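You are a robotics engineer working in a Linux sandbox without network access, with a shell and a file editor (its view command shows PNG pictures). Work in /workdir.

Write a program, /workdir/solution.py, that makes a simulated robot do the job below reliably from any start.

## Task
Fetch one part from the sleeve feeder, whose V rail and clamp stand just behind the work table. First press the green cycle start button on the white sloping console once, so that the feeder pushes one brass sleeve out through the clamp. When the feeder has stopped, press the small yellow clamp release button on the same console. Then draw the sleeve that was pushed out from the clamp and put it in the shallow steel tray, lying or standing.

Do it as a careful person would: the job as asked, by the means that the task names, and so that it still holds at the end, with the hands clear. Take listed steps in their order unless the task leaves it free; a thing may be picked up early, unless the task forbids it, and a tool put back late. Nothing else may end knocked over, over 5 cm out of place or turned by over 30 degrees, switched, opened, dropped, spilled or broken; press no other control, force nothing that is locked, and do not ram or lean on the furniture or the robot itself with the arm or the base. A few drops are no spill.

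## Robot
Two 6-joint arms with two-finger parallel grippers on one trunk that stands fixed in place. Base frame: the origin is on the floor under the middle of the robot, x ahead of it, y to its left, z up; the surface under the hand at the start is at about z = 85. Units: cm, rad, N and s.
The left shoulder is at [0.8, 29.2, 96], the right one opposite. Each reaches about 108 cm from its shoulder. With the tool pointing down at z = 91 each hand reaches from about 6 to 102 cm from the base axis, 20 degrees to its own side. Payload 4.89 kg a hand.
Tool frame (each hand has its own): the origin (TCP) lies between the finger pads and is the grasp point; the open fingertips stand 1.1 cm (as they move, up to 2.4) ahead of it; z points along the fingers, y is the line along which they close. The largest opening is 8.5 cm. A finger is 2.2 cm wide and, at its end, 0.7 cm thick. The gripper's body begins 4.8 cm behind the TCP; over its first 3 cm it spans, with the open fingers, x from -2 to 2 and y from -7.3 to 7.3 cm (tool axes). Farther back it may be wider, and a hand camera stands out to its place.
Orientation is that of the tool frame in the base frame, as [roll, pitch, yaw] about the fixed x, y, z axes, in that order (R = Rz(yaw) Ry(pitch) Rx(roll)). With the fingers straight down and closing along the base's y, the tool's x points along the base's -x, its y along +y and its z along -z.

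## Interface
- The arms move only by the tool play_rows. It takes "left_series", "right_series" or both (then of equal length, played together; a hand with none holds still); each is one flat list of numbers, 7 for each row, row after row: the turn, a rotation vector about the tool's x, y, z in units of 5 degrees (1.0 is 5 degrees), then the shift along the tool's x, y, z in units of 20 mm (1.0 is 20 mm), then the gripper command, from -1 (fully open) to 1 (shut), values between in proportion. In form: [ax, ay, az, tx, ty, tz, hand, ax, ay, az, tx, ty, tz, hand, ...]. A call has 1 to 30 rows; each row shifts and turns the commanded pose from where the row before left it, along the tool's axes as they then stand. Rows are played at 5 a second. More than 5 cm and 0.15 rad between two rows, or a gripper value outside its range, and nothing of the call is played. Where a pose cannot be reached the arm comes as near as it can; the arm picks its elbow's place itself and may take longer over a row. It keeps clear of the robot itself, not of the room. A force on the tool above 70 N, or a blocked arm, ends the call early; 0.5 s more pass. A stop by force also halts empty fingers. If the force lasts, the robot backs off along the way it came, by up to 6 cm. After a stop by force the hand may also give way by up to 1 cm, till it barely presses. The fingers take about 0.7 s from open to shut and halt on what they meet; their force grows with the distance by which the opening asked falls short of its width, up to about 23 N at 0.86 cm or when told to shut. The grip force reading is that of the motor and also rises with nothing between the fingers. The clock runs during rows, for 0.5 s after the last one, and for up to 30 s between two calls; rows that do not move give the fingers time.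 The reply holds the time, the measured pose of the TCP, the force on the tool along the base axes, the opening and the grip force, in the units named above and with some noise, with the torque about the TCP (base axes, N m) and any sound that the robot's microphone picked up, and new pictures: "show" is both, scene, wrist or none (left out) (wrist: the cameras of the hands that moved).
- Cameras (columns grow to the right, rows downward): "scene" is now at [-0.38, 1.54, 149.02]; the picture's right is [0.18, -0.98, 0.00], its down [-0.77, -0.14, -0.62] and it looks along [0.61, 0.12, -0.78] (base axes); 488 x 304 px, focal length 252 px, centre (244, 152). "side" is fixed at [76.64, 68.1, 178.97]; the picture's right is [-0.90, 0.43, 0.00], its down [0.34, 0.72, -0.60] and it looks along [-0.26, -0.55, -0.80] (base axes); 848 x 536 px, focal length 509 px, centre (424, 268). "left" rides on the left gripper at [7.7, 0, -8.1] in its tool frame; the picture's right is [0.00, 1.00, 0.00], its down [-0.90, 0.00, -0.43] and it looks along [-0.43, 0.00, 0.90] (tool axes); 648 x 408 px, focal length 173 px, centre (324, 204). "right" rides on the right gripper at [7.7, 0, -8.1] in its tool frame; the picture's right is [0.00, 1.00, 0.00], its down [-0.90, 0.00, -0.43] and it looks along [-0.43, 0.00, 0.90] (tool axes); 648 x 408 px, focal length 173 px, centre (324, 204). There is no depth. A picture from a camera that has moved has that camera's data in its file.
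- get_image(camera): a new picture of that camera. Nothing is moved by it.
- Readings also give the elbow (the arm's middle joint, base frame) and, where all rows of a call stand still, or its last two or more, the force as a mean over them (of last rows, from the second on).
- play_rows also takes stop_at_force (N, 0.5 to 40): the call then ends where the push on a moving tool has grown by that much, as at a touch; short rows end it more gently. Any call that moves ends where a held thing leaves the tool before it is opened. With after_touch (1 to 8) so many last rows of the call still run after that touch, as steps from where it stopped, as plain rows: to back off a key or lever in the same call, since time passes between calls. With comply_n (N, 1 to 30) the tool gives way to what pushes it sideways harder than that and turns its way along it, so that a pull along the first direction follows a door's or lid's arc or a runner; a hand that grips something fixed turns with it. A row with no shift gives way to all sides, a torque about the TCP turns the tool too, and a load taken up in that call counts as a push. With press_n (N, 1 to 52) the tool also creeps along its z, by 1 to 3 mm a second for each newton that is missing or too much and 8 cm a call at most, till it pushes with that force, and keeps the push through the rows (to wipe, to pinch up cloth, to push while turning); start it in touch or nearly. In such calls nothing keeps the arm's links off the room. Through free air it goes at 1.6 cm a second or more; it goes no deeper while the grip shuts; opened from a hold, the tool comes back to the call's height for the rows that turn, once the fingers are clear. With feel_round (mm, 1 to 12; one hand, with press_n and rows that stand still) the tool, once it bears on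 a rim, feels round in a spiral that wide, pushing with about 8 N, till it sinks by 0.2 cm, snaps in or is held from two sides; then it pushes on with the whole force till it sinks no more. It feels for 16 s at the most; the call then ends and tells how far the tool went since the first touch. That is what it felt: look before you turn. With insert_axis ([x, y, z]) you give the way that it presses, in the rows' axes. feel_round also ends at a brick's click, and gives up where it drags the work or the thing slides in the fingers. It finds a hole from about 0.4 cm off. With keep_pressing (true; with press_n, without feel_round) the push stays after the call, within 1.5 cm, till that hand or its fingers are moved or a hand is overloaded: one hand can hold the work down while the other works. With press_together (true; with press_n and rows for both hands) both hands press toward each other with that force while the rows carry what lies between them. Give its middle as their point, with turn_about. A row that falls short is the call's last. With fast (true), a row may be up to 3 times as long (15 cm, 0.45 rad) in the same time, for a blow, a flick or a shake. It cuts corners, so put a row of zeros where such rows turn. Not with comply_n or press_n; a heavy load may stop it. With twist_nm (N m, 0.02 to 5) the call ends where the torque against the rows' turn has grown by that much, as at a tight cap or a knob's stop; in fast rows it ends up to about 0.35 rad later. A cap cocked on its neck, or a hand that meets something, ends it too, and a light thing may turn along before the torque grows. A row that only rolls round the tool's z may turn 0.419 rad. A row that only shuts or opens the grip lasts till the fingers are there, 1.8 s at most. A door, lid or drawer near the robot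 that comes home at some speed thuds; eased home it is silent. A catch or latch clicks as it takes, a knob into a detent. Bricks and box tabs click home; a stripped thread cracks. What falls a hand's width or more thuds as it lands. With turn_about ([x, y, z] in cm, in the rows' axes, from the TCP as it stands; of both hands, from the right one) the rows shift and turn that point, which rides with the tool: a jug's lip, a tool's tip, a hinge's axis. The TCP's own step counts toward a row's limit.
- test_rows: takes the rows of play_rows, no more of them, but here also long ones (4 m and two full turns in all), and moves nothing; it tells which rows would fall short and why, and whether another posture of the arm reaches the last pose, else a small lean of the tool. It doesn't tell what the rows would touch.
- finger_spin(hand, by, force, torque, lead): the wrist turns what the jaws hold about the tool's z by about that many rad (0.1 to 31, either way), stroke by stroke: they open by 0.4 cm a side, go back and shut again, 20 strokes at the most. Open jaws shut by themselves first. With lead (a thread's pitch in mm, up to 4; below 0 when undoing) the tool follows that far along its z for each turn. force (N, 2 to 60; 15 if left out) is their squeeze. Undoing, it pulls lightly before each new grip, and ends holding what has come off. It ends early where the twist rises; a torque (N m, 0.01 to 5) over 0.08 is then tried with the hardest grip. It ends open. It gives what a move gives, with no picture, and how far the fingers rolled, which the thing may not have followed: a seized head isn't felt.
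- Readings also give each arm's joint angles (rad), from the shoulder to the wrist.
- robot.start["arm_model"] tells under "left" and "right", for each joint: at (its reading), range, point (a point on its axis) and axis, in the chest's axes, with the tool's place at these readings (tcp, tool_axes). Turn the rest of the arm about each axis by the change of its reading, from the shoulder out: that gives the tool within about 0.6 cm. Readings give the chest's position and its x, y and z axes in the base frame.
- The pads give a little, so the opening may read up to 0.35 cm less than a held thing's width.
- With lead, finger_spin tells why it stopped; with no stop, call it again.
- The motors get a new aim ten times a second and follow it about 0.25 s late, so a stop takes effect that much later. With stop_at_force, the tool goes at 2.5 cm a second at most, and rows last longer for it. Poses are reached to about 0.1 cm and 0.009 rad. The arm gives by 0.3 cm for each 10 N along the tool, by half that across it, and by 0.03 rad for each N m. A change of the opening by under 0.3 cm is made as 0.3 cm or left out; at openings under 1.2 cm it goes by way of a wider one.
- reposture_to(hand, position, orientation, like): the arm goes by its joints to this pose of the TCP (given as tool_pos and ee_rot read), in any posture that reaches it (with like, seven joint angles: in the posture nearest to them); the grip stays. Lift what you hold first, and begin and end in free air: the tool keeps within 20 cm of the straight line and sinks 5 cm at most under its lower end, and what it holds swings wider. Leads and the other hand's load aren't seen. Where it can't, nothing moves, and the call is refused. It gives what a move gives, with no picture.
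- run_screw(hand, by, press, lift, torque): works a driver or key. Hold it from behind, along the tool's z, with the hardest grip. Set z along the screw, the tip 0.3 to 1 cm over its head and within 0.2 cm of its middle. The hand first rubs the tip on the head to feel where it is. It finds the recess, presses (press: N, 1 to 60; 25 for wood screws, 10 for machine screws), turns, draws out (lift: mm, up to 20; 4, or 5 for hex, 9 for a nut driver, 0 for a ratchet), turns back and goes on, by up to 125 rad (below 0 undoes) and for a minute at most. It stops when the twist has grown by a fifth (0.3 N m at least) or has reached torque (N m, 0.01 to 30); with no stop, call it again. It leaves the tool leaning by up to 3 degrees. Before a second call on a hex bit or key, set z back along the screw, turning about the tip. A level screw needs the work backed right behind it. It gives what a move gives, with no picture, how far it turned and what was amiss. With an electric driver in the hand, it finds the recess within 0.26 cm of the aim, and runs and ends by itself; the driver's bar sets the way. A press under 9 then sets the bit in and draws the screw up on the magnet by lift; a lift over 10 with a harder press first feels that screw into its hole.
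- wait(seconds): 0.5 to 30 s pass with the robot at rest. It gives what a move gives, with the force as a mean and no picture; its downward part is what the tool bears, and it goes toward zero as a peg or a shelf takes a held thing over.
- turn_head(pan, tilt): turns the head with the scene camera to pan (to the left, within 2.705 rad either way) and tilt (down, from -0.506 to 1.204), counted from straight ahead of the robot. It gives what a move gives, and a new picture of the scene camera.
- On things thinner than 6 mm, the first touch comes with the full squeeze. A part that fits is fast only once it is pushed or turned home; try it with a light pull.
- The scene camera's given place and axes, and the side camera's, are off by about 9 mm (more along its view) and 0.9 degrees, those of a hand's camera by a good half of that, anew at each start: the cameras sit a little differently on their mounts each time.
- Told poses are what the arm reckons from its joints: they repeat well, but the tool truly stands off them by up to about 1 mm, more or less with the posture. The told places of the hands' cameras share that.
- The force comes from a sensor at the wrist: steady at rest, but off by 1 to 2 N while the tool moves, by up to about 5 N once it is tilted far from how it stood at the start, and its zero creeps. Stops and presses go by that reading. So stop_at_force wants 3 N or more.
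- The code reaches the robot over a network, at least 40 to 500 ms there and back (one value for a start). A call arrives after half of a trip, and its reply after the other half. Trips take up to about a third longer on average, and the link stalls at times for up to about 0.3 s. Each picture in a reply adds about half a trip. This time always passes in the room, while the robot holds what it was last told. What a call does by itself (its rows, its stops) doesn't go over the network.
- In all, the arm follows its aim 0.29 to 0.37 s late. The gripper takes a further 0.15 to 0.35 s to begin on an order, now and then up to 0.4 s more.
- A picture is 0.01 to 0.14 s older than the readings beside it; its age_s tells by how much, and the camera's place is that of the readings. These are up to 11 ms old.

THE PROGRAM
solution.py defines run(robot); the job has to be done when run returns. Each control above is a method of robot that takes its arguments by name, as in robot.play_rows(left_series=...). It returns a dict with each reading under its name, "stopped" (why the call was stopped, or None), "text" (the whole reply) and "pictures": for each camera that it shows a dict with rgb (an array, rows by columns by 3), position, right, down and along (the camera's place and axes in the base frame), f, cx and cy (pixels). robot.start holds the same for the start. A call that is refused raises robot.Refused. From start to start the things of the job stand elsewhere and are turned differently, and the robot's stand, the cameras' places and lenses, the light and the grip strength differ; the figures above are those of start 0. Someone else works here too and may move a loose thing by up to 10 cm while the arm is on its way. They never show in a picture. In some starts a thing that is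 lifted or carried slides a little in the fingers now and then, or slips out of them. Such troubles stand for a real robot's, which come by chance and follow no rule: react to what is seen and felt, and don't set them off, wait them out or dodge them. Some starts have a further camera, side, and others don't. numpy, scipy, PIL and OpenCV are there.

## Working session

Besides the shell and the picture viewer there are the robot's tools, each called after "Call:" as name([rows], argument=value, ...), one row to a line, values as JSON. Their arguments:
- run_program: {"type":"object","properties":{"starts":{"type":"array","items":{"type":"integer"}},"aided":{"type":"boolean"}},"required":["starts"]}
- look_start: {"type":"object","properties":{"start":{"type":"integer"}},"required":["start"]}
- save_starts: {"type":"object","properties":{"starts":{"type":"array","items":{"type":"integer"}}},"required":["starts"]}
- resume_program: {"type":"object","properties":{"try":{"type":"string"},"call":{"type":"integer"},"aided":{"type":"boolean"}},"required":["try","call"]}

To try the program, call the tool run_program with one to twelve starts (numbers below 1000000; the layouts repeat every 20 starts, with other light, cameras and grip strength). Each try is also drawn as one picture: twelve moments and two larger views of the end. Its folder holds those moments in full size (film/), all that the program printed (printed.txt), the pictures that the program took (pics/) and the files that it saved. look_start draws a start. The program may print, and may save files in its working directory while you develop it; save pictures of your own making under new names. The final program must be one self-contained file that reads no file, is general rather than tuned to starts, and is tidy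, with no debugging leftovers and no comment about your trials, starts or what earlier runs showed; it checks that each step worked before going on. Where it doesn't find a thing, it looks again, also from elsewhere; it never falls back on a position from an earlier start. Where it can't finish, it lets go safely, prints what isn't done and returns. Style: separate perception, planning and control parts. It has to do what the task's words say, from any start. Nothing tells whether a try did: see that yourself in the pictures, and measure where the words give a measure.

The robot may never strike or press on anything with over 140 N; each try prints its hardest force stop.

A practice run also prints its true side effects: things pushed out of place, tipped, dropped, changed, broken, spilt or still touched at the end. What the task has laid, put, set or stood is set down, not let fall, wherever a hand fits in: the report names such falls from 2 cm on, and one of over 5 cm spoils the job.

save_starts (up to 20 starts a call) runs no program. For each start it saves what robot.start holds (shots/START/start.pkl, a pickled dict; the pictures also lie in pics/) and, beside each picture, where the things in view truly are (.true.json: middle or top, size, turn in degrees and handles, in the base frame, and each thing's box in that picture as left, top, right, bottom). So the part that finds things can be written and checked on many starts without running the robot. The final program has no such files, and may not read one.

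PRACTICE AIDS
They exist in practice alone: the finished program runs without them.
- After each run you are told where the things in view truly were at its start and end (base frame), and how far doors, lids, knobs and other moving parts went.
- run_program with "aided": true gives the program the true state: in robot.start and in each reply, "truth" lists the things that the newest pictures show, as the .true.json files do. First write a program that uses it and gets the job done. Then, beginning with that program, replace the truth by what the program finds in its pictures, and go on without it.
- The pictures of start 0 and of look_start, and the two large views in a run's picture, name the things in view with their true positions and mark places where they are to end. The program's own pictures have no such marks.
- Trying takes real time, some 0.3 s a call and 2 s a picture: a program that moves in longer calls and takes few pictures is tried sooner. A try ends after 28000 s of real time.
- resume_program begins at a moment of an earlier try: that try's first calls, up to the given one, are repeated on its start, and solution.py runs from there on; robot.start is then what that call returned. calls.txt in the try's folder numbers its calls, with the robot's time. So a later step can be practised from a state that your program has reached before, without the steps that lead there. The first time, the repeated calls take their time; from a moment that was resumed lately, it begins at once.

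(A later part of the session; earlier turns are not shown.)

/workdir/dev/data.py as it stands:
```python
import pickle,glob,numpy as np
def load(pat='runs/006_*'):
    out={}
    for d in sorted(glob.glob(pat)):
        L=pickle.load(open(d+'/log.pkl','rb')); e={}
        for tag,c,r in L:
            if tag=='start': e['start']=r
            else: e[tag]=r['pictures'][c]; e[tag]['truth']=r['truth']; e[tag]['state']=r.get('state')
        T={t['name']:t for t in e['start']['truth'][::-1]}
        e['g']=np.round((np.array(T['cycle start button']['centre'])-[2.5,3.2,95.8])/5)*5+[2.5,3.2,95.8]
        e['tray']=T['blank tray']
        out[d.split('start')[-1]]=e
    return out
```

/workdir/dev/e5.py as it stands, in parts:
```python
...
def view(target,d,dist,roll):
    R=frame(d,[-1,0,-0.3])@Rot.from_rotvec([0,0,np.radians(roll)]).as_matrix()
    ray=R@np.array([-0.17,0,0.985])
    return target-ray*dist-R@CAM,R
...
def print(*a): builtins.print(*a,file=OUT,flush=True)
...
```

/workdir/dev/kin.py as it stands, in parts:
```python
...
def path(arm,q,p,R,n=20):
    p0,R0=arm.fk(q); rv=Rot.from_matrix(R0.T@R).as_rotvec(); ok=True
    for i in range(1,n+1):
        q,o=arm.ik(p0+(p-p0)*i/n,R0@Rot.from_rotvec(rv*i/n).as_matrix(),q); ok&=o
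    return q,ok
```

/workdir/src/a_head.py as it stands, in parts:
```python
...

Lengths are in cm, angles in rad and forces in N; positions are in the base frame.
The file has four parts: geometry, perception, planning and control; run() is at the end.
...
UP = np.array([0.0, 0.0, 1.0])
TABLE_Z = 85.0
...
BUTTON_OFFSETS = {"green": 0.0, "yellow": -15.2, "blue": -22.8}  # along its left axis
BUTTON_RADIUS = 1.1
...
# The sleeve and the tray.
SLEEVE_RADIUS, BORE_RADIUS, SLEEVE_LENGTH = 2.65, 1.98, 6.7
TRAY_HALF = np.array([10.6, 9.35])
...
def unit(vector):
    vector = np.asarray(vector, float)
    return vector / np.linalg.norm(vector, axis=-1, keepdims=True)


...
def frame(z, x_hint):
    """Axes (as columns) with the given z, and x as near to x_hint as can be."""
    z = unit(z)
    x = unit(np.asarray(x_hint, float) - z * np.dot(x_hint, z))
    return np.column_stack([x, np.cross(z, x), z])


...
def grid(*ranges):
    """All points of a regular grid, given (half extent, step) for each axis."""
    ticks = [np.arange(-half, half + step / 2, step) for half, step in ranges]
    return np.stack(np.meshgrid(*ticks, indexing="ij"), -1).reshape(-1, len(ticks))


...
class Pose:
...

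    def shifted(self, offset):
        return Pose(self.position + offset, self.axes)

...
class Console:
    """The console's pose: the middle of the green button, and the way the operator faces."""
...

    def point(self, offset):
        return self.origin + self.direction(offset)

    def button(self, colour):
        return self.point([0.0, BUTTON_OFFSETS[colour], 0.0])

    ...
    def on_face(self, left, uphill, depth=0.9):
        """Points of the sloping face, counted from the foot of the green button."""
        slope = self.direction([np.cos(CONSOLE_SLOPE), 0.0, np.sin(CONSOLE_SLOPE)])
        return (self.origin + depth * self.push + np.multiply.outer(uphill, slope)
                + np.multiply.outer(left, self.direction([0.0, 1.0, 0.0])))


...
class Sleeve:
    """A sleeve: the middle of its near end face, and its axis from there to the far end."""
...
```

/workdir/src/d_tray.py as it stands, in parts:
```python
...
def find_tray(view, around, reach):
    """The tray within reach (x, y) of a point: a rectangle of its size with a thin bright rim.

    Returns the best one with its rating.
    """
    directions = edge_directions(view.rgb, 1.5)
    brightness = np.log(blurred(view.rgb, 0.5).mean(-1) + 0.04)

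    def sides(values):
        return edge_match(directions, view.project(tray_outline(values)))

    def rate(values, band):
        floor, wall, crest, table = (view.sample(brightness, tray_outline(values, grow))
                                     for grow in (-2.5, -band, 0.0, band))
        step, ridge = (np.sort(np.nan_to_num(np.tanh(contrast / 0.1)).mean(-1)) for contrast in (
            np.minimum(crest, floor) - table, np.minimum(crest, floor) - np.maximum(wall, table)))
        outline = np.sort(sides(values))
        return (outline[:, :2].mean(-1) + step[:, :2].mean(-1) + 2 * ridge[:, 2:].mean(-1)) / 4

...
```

View /workdir/dev/s.png

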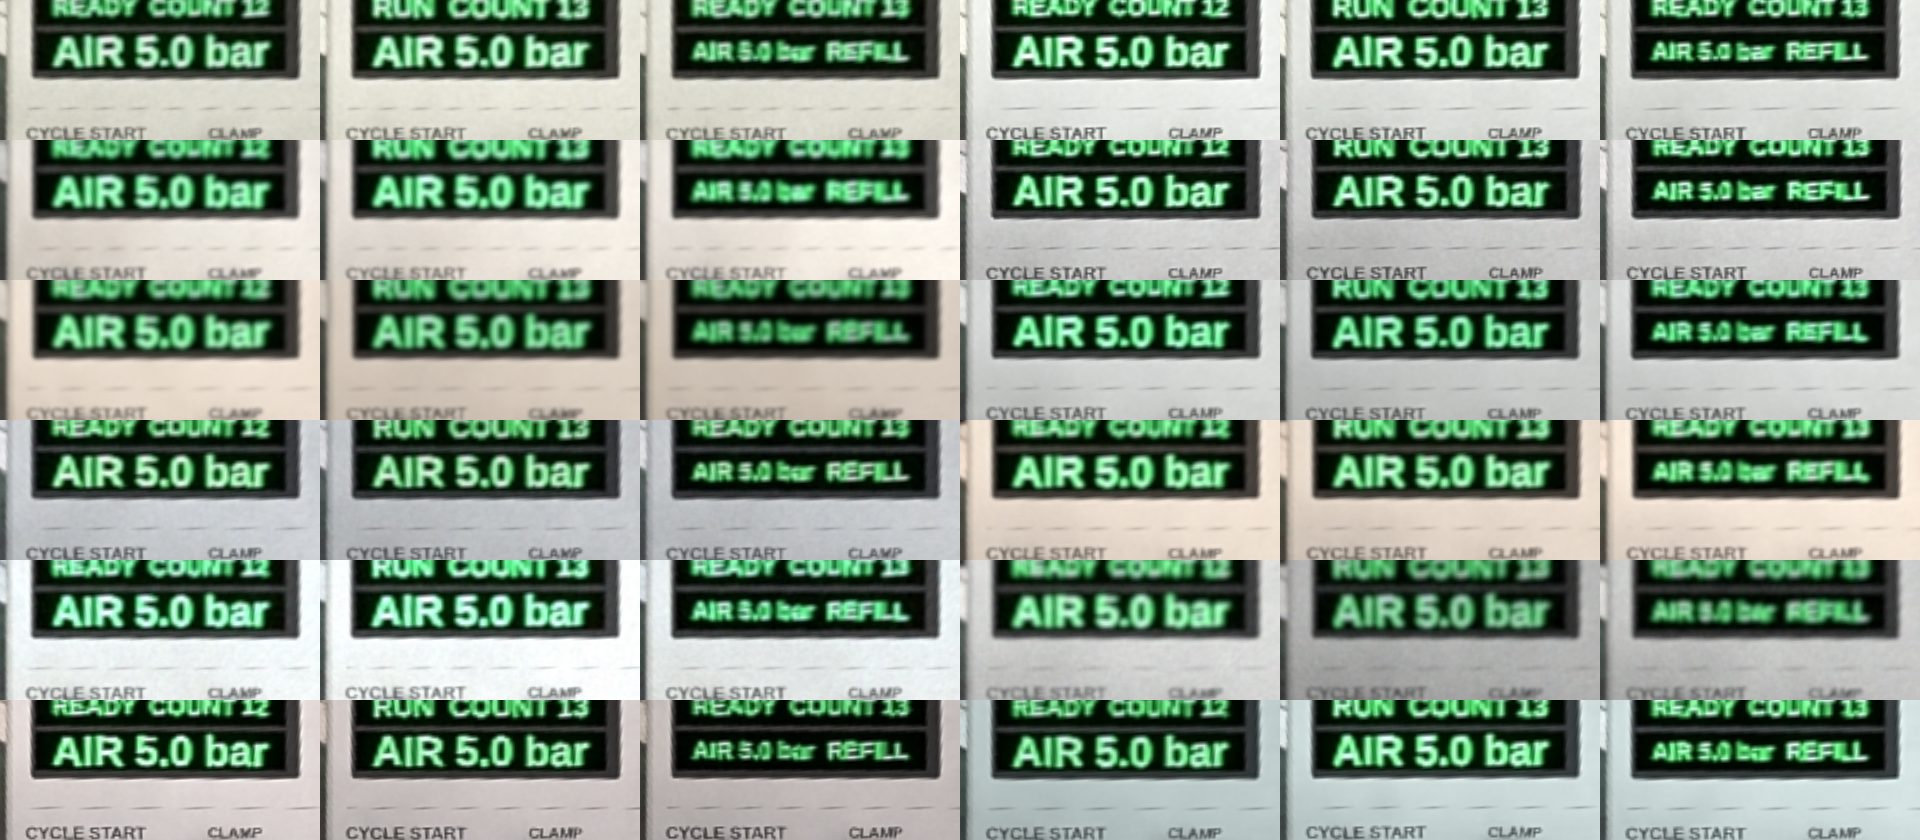

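```bash
cd /workdir && cat > src/b_console.py <<'EOF'


# ======================================================================================
# Perception
# ======================================================================================

class View:
    """A picture with its camera. mount is a measured correction (shift, turn) in its own axes."""

    def __init__(self, picture, mount=np.zeros(6)):
        self.picture = picture
        told = np.column_stack([picture["right"], picture["down"], picture["along"]])
        self.origin = np.asarray(picture["position"], float) + told @ mount[:3]
        self.axes = told @ Rotation.from_rotvec(mount[3:]).as_matrix()
        self.focal = picture["f"]
        self.middle = np.array([picture["cx"], picture["cy"]]) - 0.5

    @property
    def rgb(self):
        return np.asarray(self.picture["rgb"], np.float32) / 255

    def project(self, points):
        local = (np.asarray(points) - self.origin) @ self.axes
        return self.middle + self.focal * local[..., :2] / np.maximum(local[..., 2:], 1e-3)

    def ray(self, pixel):
        return unit(self.axes @ np.append((pixel - self.middle) / self.focal, 1.0))

    def sample(self, image, points):
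        """An image's values where the points show; NaN outside of it."""
        return sample(image, self.project(points))


def sample(image, pixels):
    """An image's values at fractional pixels (column, row); NaN outside of it."""
    if image.ndim == 3:
        return np.stack([sample(image[..., c], pixels) for c in range(image.shape[2])], -1)
    return ndimage.map_coordinates(image, [pixels[..., 1], pixels[..., 0]], order=1, cval=np.nan)


def blurred(image, sigma):
    return cv2.GaussianBlur(image, (0, 0), sigma)


def brightness(rgb):
    """Log brightness, so that differences don't depend on the exposure."""
    return np.log(blurred(rgb, 0.5).mean(-1) + 0.04)


def edge_directions(rgb, spread):
    """Map of the edges' doubled normal directions, as vectors up to 1 long for a clear edge."""
    shade = np.log(blurred(rgb, 0.8) + 0.05)
    right, down = (cv2.Sobel(shade, cv2.CV_32F, *order) / 8 for order in ((1, 0), (0, 1)))
    cosine, sine, energy = (blurred(part.mean(-1), spread) for part in
                            (right ** 2 - down ** 2, 2 * right * down, right ** 2 + down ** 2))
    return np.stack([cosine, sine], -1) / (energy[..., None] + 0.03 ** 2)


def edge_match(directions, pixels):
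    """How well curves (..., point, 2) run along the edges of a picture, from -1 to 1."""
    right, down = np.moveaxis(unit(np.gradient(pixels, axis=-2) + 1e-9), -1, 0)
    normals = np.stack([down ** 2 - right ** 2, -2 * right * down], -1)
    return np.nan_to_num(np.sum(sample(directions, pixels) * normals, -1)).mean(-1)


def batches(trials):
    return np.array_split(trials, len(trials) // 5000 + 1)


def search(rate, centre, stages):
    """Coarse-to-fine grid search for the best rate(trials, band); a stage is (band, ranges).

    Returns the best trial and its rating.
    """
    for band, ranges in stages:
        trials = centre + grid(*ranges)
        ratings = np.concatenate([rate(part, band) for part in batches(trials)])
        centre = trials[np.argmax(ratings)]
    return centre, float(ratings.max())


# ---- The console ---------------------------------------------------------------------

def button_colours(rgb):
    """For each button colour, a map of how strongly it shows against the white around it."""
    rgb = blurred(rgb, 0.7)
    white = blurred(cv2.morphologyEx(blurred(rgb, 1.5), cv2.MORPH_CLOSE, np.ones((35, 35))), 4)
    balanced = rgb / (white + 0.02)
    red, green, blue = np.moveaxis(balanced / (balanced.max(-1, keepdims=True) + 0.15), -1, 0)
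    return {"green": np.minimum(green - red, 2 * (green - blue)),
            "yellow": np.minimum(red - blue, 1.5 * (green - blue)),
            "blue": np.minimum(blue - red, 2.5 * (blue - green))}


def spots(strength):
    """Round spots in a colour map, each as (middle pixel, area in pixels)."""
    labels, _ = ndimage.label(strength > 0.12)
    found = []
    for index, box in enumerate(ndimage.find_objects(labels), 1):
        rows, columns = (slice(max(part.start - 2, 0), part.stop + 2) for part in box)
        own = labels[rows, columns] == index
        cut = any(part.start == 0 or part.stop == size for part, size in zip(box, labels.shape))
        if cut or not 10 <= own.sum() <= 2500:
            continue
        level = np.percentile(strength[rows, columns][own], 75)
        weight = np.clip(2.5 * strength[rows, columns] / level - 0.75, 0, 1)
        weight *= ndimage.binary_dilation(own, iterations=2)
        row, column = ndimage.center_of_mass(weight)
        found.append((np.array([column + columns.start, row + rows.start]), weight.sum()))
    return found


def find_buttons(view):
    """The green, yellow and blue buttons as a level row of the right spacing and size.

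    Returns their pixels and the console's pose as this one view gives it, or None.
    """
    maps = button_colours(view.rgb)
    candidates = [[(pixel, area, view.ray(pixel)) for pixel, area in spots(maps[colour])]
                  for colour in BUTTON_OFFSETS]
    share = BUTTON_OFFSETS["yellow"] / BUTTON_OFFSETS["blue"]
    best, least = None, 12.0
    for trio in product(*candidates):
        pixels, areas, rays = (np.array(part) for part in zip(*trio))
        if abs(np.dot(np.cross(rays[0], rays[2]), rays[1])) > 0.02:
            continue
        outer = np.column_stack([(1 - share) * rays[0], share * rays[2]])
        first, last = np.linalg.lstsq(outer, rays[1], rcond=None)[0]
        if min(first, last) <= 0:
            continue
        row = first * rays[0] - last * rays[2]
        ranges = np.array([first, 1.0, last]) * -BUTTON_OFFSETS["blue"] / np.linalg.norm(row)
        console = Console(view.origin + ranges[0] * rays[0], np.arctan2(-row[0], row[1]))
        facing = rays @ console.push
        if facing.min() < 0.2 or not TABLE_Z < console.origin[2] < TABLE_Z + 30:
            continue
        pixels_per_area = facing * (view.focal / ranges) ** 2 / (rays @ view.axes[:, 2]) ** 3
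        misfit = (np.sum((np.log(areas / pixels_per_area / np.pi / BUTTON_RADIUS ** 2) / 0.4) ** 2)
                  + (np.linalg.norm(outer @ [first, last] - rays[1]) / 0.005) ** 2
                  + (unit(row)[2] / 0.06) ** 2)
        if misfit < least:
            best, least = (pixels, console), misfit
    return best


def fit_console(sightings, guess):
    """Fit the console's pose and the hand camera's mount to (picture, button pixels) pairs.

    Returns the console, the mount and the residual in pixels.
    """
    mount_spread = np.array([0.4, 0.4, 0.6, 0.01, 0.01, 0.01])

    def residuals(values):
        console, mount = Console(values[:3], values[3]), values[4:]
        buttons = [console.button(colour) for colour in BUTTON_OFFSETS]
        misses = [View(picture, mount).project(buttons) - pixels for picture, pixels in sightings]
        return np.concatenate([np.ravel(misses), 0.5 * mount / mount_spread])

    fit = least_squares(residuals, np.r_[guess.origin, guess.yaw, np.zeros(6)], loss="soft_l1",
                        x_scale=np.r_[1, 1, 1, 0.03, mount_spread])
    return Console(fit.x[:3], fit.x[3]), fit.x[4:], float(np.sqrt(np.mean(fit.fun[:-6] ** 2)))


def status_word(view, console):
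    """The first word on the console's display (READY or RUN), as a flattened patch."""
    uphill, left = np.meshgrid(np.arange(9.6, 7.7, -0.05), np.arange(2.4, -4.0, -0.05), indexing="ij")
    patch = np.nan_to_num(view.sample(view.rgb[..., 1], console.on_face(left, uphill)))
    return (patch - ndimage.gaussian_filter1d(patch, 10, axis=1)).astype(np.float32)


def word_likeness(first, second):
    return float(cv2.matchTemplate(first, second[4:-4, 4:-4], cv2.TM_CCOEFF_NORMED).max())
EOF
cat > src/c_sleeve.py <<'EOF'


# ---- The sleeve ----------------------------------------------------------------------

def brass(rgb):
    """Map of how brass-coloured a picture is, from 0 to 1, whatever its colour cast."""
    rgb = blurred(rgb, 0.8)
    lit = rgb[(rgb.max(-1) < 0.92) & (rgb.min(-1) > 0.18)]
    cast = np.median(lit / lit.mean(-1, keepdims=True), 0) if len(lit) else 1.0
    red, green, blue = np.moveaxis(rgb / cast, -1, 0)
    tint = np.minimum(red - blue, 2.5 * (green - blue)) - 2 * np.maximum(green - red, 0)
    return np.clip(tint / (red + green + blue + 0.15) / 0.08, 0, 1)


class SleeveView:
    """Rates how well sleeves, given as arrays of mouths and axes, match one view.

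    band is how far inside and outside of an edge the picture is sampled.
    """

    def __init__(self, view):
        self.view = view
        self.brass = brass(view.rgb)
        self.brightness = brightness(view.rgb)

    def outline(self, mouths, axes, band, length=SLEEVE_LENGTH):
        """Brass inside and none outside of the outline, over the first `length` cm."""
        mouths, axes = (part[:, None] for part in np.broadcast_arrays(mouths, axes))
        sight = self.view.origin - mouths
        along = np.sum(sight * axes, -1, keepdims=True)
        aside = np.linalg.norm(sight - along * axes, axis=-1, keepdims=True) + 1e-6
        toward = (sight - along * axes) / aside
        grazing = np.arccos(np.minimum(SLEEVE_RADIUS / aside, 1.0))

        def spokes(angles):
            return np.cos(angles) * toward + np.sin(angles) * np.cross(axes, toward)

        def end_arc(face_seen):
            steps = np.linspace(-1, 1, 9)[:, None]
            return spokes(np.where(face_seen, np.pi + steps * (np.pi - grazing), steps * grazing))

        def brass_at(grow):
            radius, run = SLEEVE_RADIUS + grow, np.linspace(0.2, 0.9, 4)[:, None] * length * axes
            parts = [end_arc(along < 0) * radius - grow * axes,
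                     spokes(grazing) * radius + run, spokes(-grazing) * radius + run]
            if length == SLEEVE_LENGTH:
                parts.append(end_arc(along > length) * radius + (length + grow) * axes)
            return self.view.sample(self.brass, mouths + np.concatenate(parts, 1))

        return np.nan_to_num(brass_at(-band) - brass_at(band)).mean(1)

    def bore(self, mouths, axis, band):
        """The end face brighter than the shaded bore, all round."""
        angles = np.linspace(0, 2 * np.pi, 16, endpoint=False)
        circle = np.column_stack([np.cos(angles), np.sin(angles)]) @ frame(axis, UP)[:, :2].T
        face, hole = (self.view.sample(self.brightness, mouths[:, None] + circle * (BORE_RADIUS + step))
                      for step in (min(band, 0.3), -band))
        return np.nan_to_num(np.tanh((face - hole) / 0.4)).mean(1)


def find_offered_sleeve(views, guess, reach):
    """The sleeve that stands out of the clamp, within reach cm of the guess; or None."""
    sights = [SleeveView(view) for view in views]

    def rate(mouths, band):
        return np.mean([sight.outline(mouths, guess.axis, band, length=3.0)
                        + 0.5 * sight.bore(mouths, guess.axis, band) for sight in sights], 0)

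    mouth, rating = search(rate, guess.mouth, [(0.8, [(reach, 0.6)] * 3), (0.4, [(1.2, 0.2)] * 3),
                                               (0.25, [(0.3, 0.05)] * 3)])
    return Sleeve(mouth, guess.axis), rating


def find_resting_sleeve(views, around, reach):
    """A sleeve that lies or stands on a surface, within reach cm of a point of it; or None."""
    sights = [SleeveView(view) for view in views]

    def lying(values):
        axes = np.moveaxis(np.array([np.cos(values[..., 2]), np.sin(values[..., 2]), 0 * values[..., 2]]), 0, -1)
        centres = values * [1, 1, 0] + (around[2] + SLEEVE_RADIUS) * UP
        return centres - axes * SLEEVE_LENGTH / 2, axes

    def standing(values):
        return values * [1, 1, 0] + (around[2] + SLEEVE_LENGTH) * UP, -UP

    found = []
    for posture, turns in ((lying, np.pi / 2), (standing, 0.0)):
        def rate(values, band):
            return np.mean([sight.outline(*posture(values), band) for sight in sights], 0)

        values, rating = search(rate, around * [1, 1, 0], [
            (0.8, [(reach, 0.6), (reach, 0.6), (turns, 0.26)]),
            (0.35, [(0.75, 0.15), (0.75, 0.15), (turns / 6, 0.04)])])
        found.append((rating, Sleeve(*posture(values))))
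    rating, sleeve = max(found, key=lambda each: each[0])
    return sleeve, rating


def find_held_sleeve(view, hand, guess):
    """The sleeve between the fingers, in the tool's axes, from its end face; or None.

    It can only slide and swing in the plane of the pads.
    """
    directions = {band: edge_directions(view.rgb, band) for band in (1.5, 0.7)}
    angles = np.linspace(0, 2 * np.pi, 32, endpoint=False)[:, None]

    def in_tool(values):
        depth, offset, swing = np.moveaxis(values[..., None], -2, 0)
        axis = np.cos(swing) * [-1, 0, 0] + np.sin(swing) * [0, 0, 1]
        across = np.sin(swing) * [1, 0, 0] + np.cos(swing) * [0, 0, 1]
        return offset * across - depth * axis, axis, across

    def rate(values, band):
        mouths, _, across = (part[:, None] for part in in_tool(values))
        circle = np.cos(angles) * across + np.sin(angles) * [0, 1, 0]
        rings = (hand.point(mouths + radius * circle) for radius in (BORE_RADIUS, SLEEVE_RADIUS - 0.05))
        return np.mean([edge_match(directions[band], view.project(ring)) for ring in rings], 0)

    values, rating = search(rate, np.array([-np.dot(guess.mouth, guess.axis), -0.4, 0.7]), [
        (1.5, [(1.2, 0.2), (1.6, 0.2), (1.0, 0.08)]), (0.7, [(0.3, 0.06), (0.3, 0.06), (0.2, 0.025)])])
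    return Sleeve(*in_tool(values)[:2]), rating


def find_new_brass(before, after, near):
    """Places on the table with brass that an earlier view from the same pose lacks, likeliest first."""
    points = (grid((40, 0.5), (70, 0.5), (0, 1)) + [60, 10, TABLE_Z + SLEEVE_RADIUS]).reshape(161, -1, 3)
    gain = brass(after.rgb) - ndimage.maximum_filter(brass(before.rgb), 5)
    gain = ndimage.gaussian_filter(np.clip(np.nan_to_num(after.sample(gain, points)), 0, 1), 4)
    peaks = (gain == ndimage.maximum_filter(gain, 17)) & (gain > 0.15)
    likelihood = gain[peaks] - 0.004 * np.linalg.norm((points[peaks] - near)[:, :2], axis=1)
    return list(points[peaks][np.argsort(-likelihood)] - SLEEVE_RADIUS * UP)
EOF
python - <<'EOF'
s=open('/workdir/src/a_head.py').read()
s=s.replace('''    def shifted(self, offset):''','''    def point(self, offset):
        return self.position + offset @ self.axes.T

    def shifted(self, offset):''')
s=s.replace("SLEEVE_RADIUS, BORE_RADIUS, SLEEVE_LENGTH = 2.65, 1.98, 6.7","SLEEVE_RADIUS, BORE_RADIUS, SLEEVE_LENGTH = 2.65, 2.0, 6.7")
open('/workdir/src/a_head.py','w').write(s)
s=open('/workdir/src/d_tray.py').read()
s=s.replace("brightness = np.log(blurred(view.rgb, 0.5).mean(-1) + 0.04)","shade = brightness(view.rgb)").replace("view.sample(brightness,","view.sample(shade,")
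open('/workdir/src/d_tray.py','w').write(s)
EOF
cat > dev/t9.py <<'EOF'
import sys,time; sys.path.insert(0,'dev')
from data import *
exec(''.join(open(f).read() for f in sorted(glob.glob('src/[a-d]_*.py'))))
np.set_printoptions(precision=2,suppress=True,linewidth=190)
D=load(); cal=pickle.load(open('dev/cal.pkl','rb'))
for k,e in D.items():
    m=cal[k][2]; c=Console(*cal[k][:2]); F=e['g']+[11,24.85,9]; G=Sleeve(F+[1.3,-2.2,.9],np.array([0,1.,0])); out=[]
    w=[status_word(View(e['disp%d'%i],m),c) for i in range(3)]
    out.append('word %.2f %.2f'%(word_likeness(w[0],w[1]),word_likeness(w[0],w[2])))
    for tags,reach in((['disp2','ring0'],9),(['disp2','ring1','ring2'],2),(['disp0'],4),(['disp1'],4)):
        s,r=find_offered_sleeve([View(e[t],m) for t in tags],G,reach); out.append('%s %.2f'%(s.mouth-F,r))
    T=[t for t in e['up']['truth'] if t['name']=='brass sleeve'][0]
    s,r=find_resting_sleeve([View(e['up'],m)],np.array(e['tray']['top']),9)
    out.append('rest %s yaw %.0f/%.0f tilt %d r=%.2f'%(s.centre-T['centre'],np.degrees(np.arctan2(s.axis[1],s.axis[0])),T['yaw'],T['tilt'],r))
    s,r=find_resting_sleeve([View(e['start']['pictures']['left'],m)],np.array(e['tray']['top']),9); out.append('none %.2f'%r)
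    print(k,' | '.join(out))
EOF
python dev/t9.py
```

```text
20 word 0.47 0.96 | [0.1  0.15 0.15] 0.99 | [-0.05  0.    0.15] 1.03 | [-2.8   2.95  0.95] 0.50 | [-0.25 -0.45  0.3 ] 1.02 | rest [-0.1   0.1  -0.05] yaw 89/179 tilt 90 r=0.63 | none 0.01
21 word 0.49 0.98 | [ 0.   0.2 -0.1] 0.93 | [-0.1   0.05 -0.05] 1.00 | [-2.3   0.9   1.65] 0.38 | [-0.35 -0.3   0.1 ] 0.89 | rest [ 0.05 -0.55  0.65] yaw -180/-180 tilt 90 r=0.53 | none 0.04
23 word 0.49 0.98 | [ 0.    0.2  -0.05] 0.90 | [-0.    0.15  0.  ] 0.98 | [-2.45 -0.1   1.65] 0.36 | [-0.6  -0.7   0.25] 0.90 | rest [-0.2   0.05 -0.05] yaw -90/179 tilt 90 r=0.51 | none 0.04
25 word 0.47 0.98 | [-0.   0.1  0.2] 0.98 | [-0.    0.15  0.15] 1.09 | [-1.4   2.5   1.55] 0.36 | [-0.05 -0.2   0.25] 1.07 | rest [ 0.05  0.1  -0.05] yaw -91/180 tilt 90 r=0.66 | none 0.04
26 word 0.44 0.94 | [0.2  0.25 0.  ] 0.99 | [0.1  0.15 0.  ] 1.06 | [-1.55  1.7   1.5 ] 0.35 | [-0.2  -0.25  0.2 ] 1.02 | rest [-0.2   0.75 -0.65] yaw 94/110 tilt 0 r=0.23 | none 0.05
27 word 0.43 0.89 | [-0.   0.1  0.2] 0.99 | [0.1  0.15 0.05] 0.99 | [-2.8   3.1   1.05] 0.46 | [ 1.2   1.1  -0.15] 1.02 | rest [-0.1   0.05 -0.05] yaw -89/-179 tilt 90 r=0.50 | none 0.09
28 word 0.43 0.93 | [0.2  0.25 0.15] 0.99 | [0.2  0.35 0.15] 1.07 | [-1.   3.1  1.4] 0.42 | [-0.   -0.05  0.25] 1.05 | rest [ 0.1  -0.   -0.05] yaw 90/-180 tilt 90 r=0.58 | none 0.03
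29 word 0.47 0.89 | [0.   0.1  0.05] 1.03 | [-0.    0.1   0.05] 1.13 | [-2.85  3.05  0.8 ] 0.47 | [ 0.45  0.3  -0.1 ] 1.11 | rest [-0.3   0.05  0.05] yaw -180/113 tilt 0 r=0.57 | none 0.01
31 word 0.46 0.94 | [0.2  0.3  0.05] 0.99 | [0.05 0.2  0.05] 1.08 | [-2.9   3.    1.05] 0.48 | [0.15 0.1  0.1 ] 1.01 | rest [-0.1  -0.1  -0.05] yaw -91/-180 tilt 90 r=0.64 | none 0.00
32 word 0.43 0.96 | [-0.    0.15  0.2 ] 0.94 | [-0.    0.2   0.15] 1.00 | [-3.15  2.85  1.  ] 0.44 | [-0.15 -0.25  0.25] 1.02 | rest [ 0.15 -0.95  0.65] yaw -180/-180 tilt 90 r=0.58 | none 0.03
34 word 0.46 0.97 | [-0.1  0.1  0.2] 0.96 | [-0.05  0.15  0.15] 1.06 | [-1.4   1.85  1.4 ] 0.35 | [-0.15 -0.2   0.25] 1.06 | rest [-0.05  0.1  -0.05] yaw 90/180 tilt 90 r=0.58 | none 0.04
38 word 0.45 0.94 | [ 0.2   0.2  -0.05] 1.03 | [0.1 0.1 0. ] 1.11 | [-3.05  2.9   0.75] 0.49 | [-0.05 -0.1   0.05] 1.09 | rest [-0.1   0.1  -0.05] yaw -91/180 tilt 90 r=0.61 | none 0.01
```

```bash
cd /workdir && cat > dev/t10.py <<'EOF'
import sys,time; sys.path.insert(0,'dev')
from data import *
exec(''.join(open(f).read() for f in sorted(glob.glob('src/[a-d]_*.py'))))
D=load(); cal=pickle.load(open('dev/cal.pkl','rb')); T=[]
for k,e in D.items():
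    v=View(e['up'],cal[k][2]); c=v.project(np.array(e['tray']['top'])+[0,0,2.6]); B=brass(v.rgb)
    T.append(np.hstack([cv2.resize(cv2.getRectSubPix((im*255).astype(np.uint8),(90,90),tuple(c)),(220,220),interpolation=cv2.INTER_CUBIC) for im in (v.rgb[...,::-1],np.repeat(B[...,None],3,-1))]))
cv2.imwrite('dev/s.png',np.vstack([np.hstack(T[i:i+3]) for i in range(0,12,3)]))
EOF
python dev/t10.py
```

```text
(no output)
```

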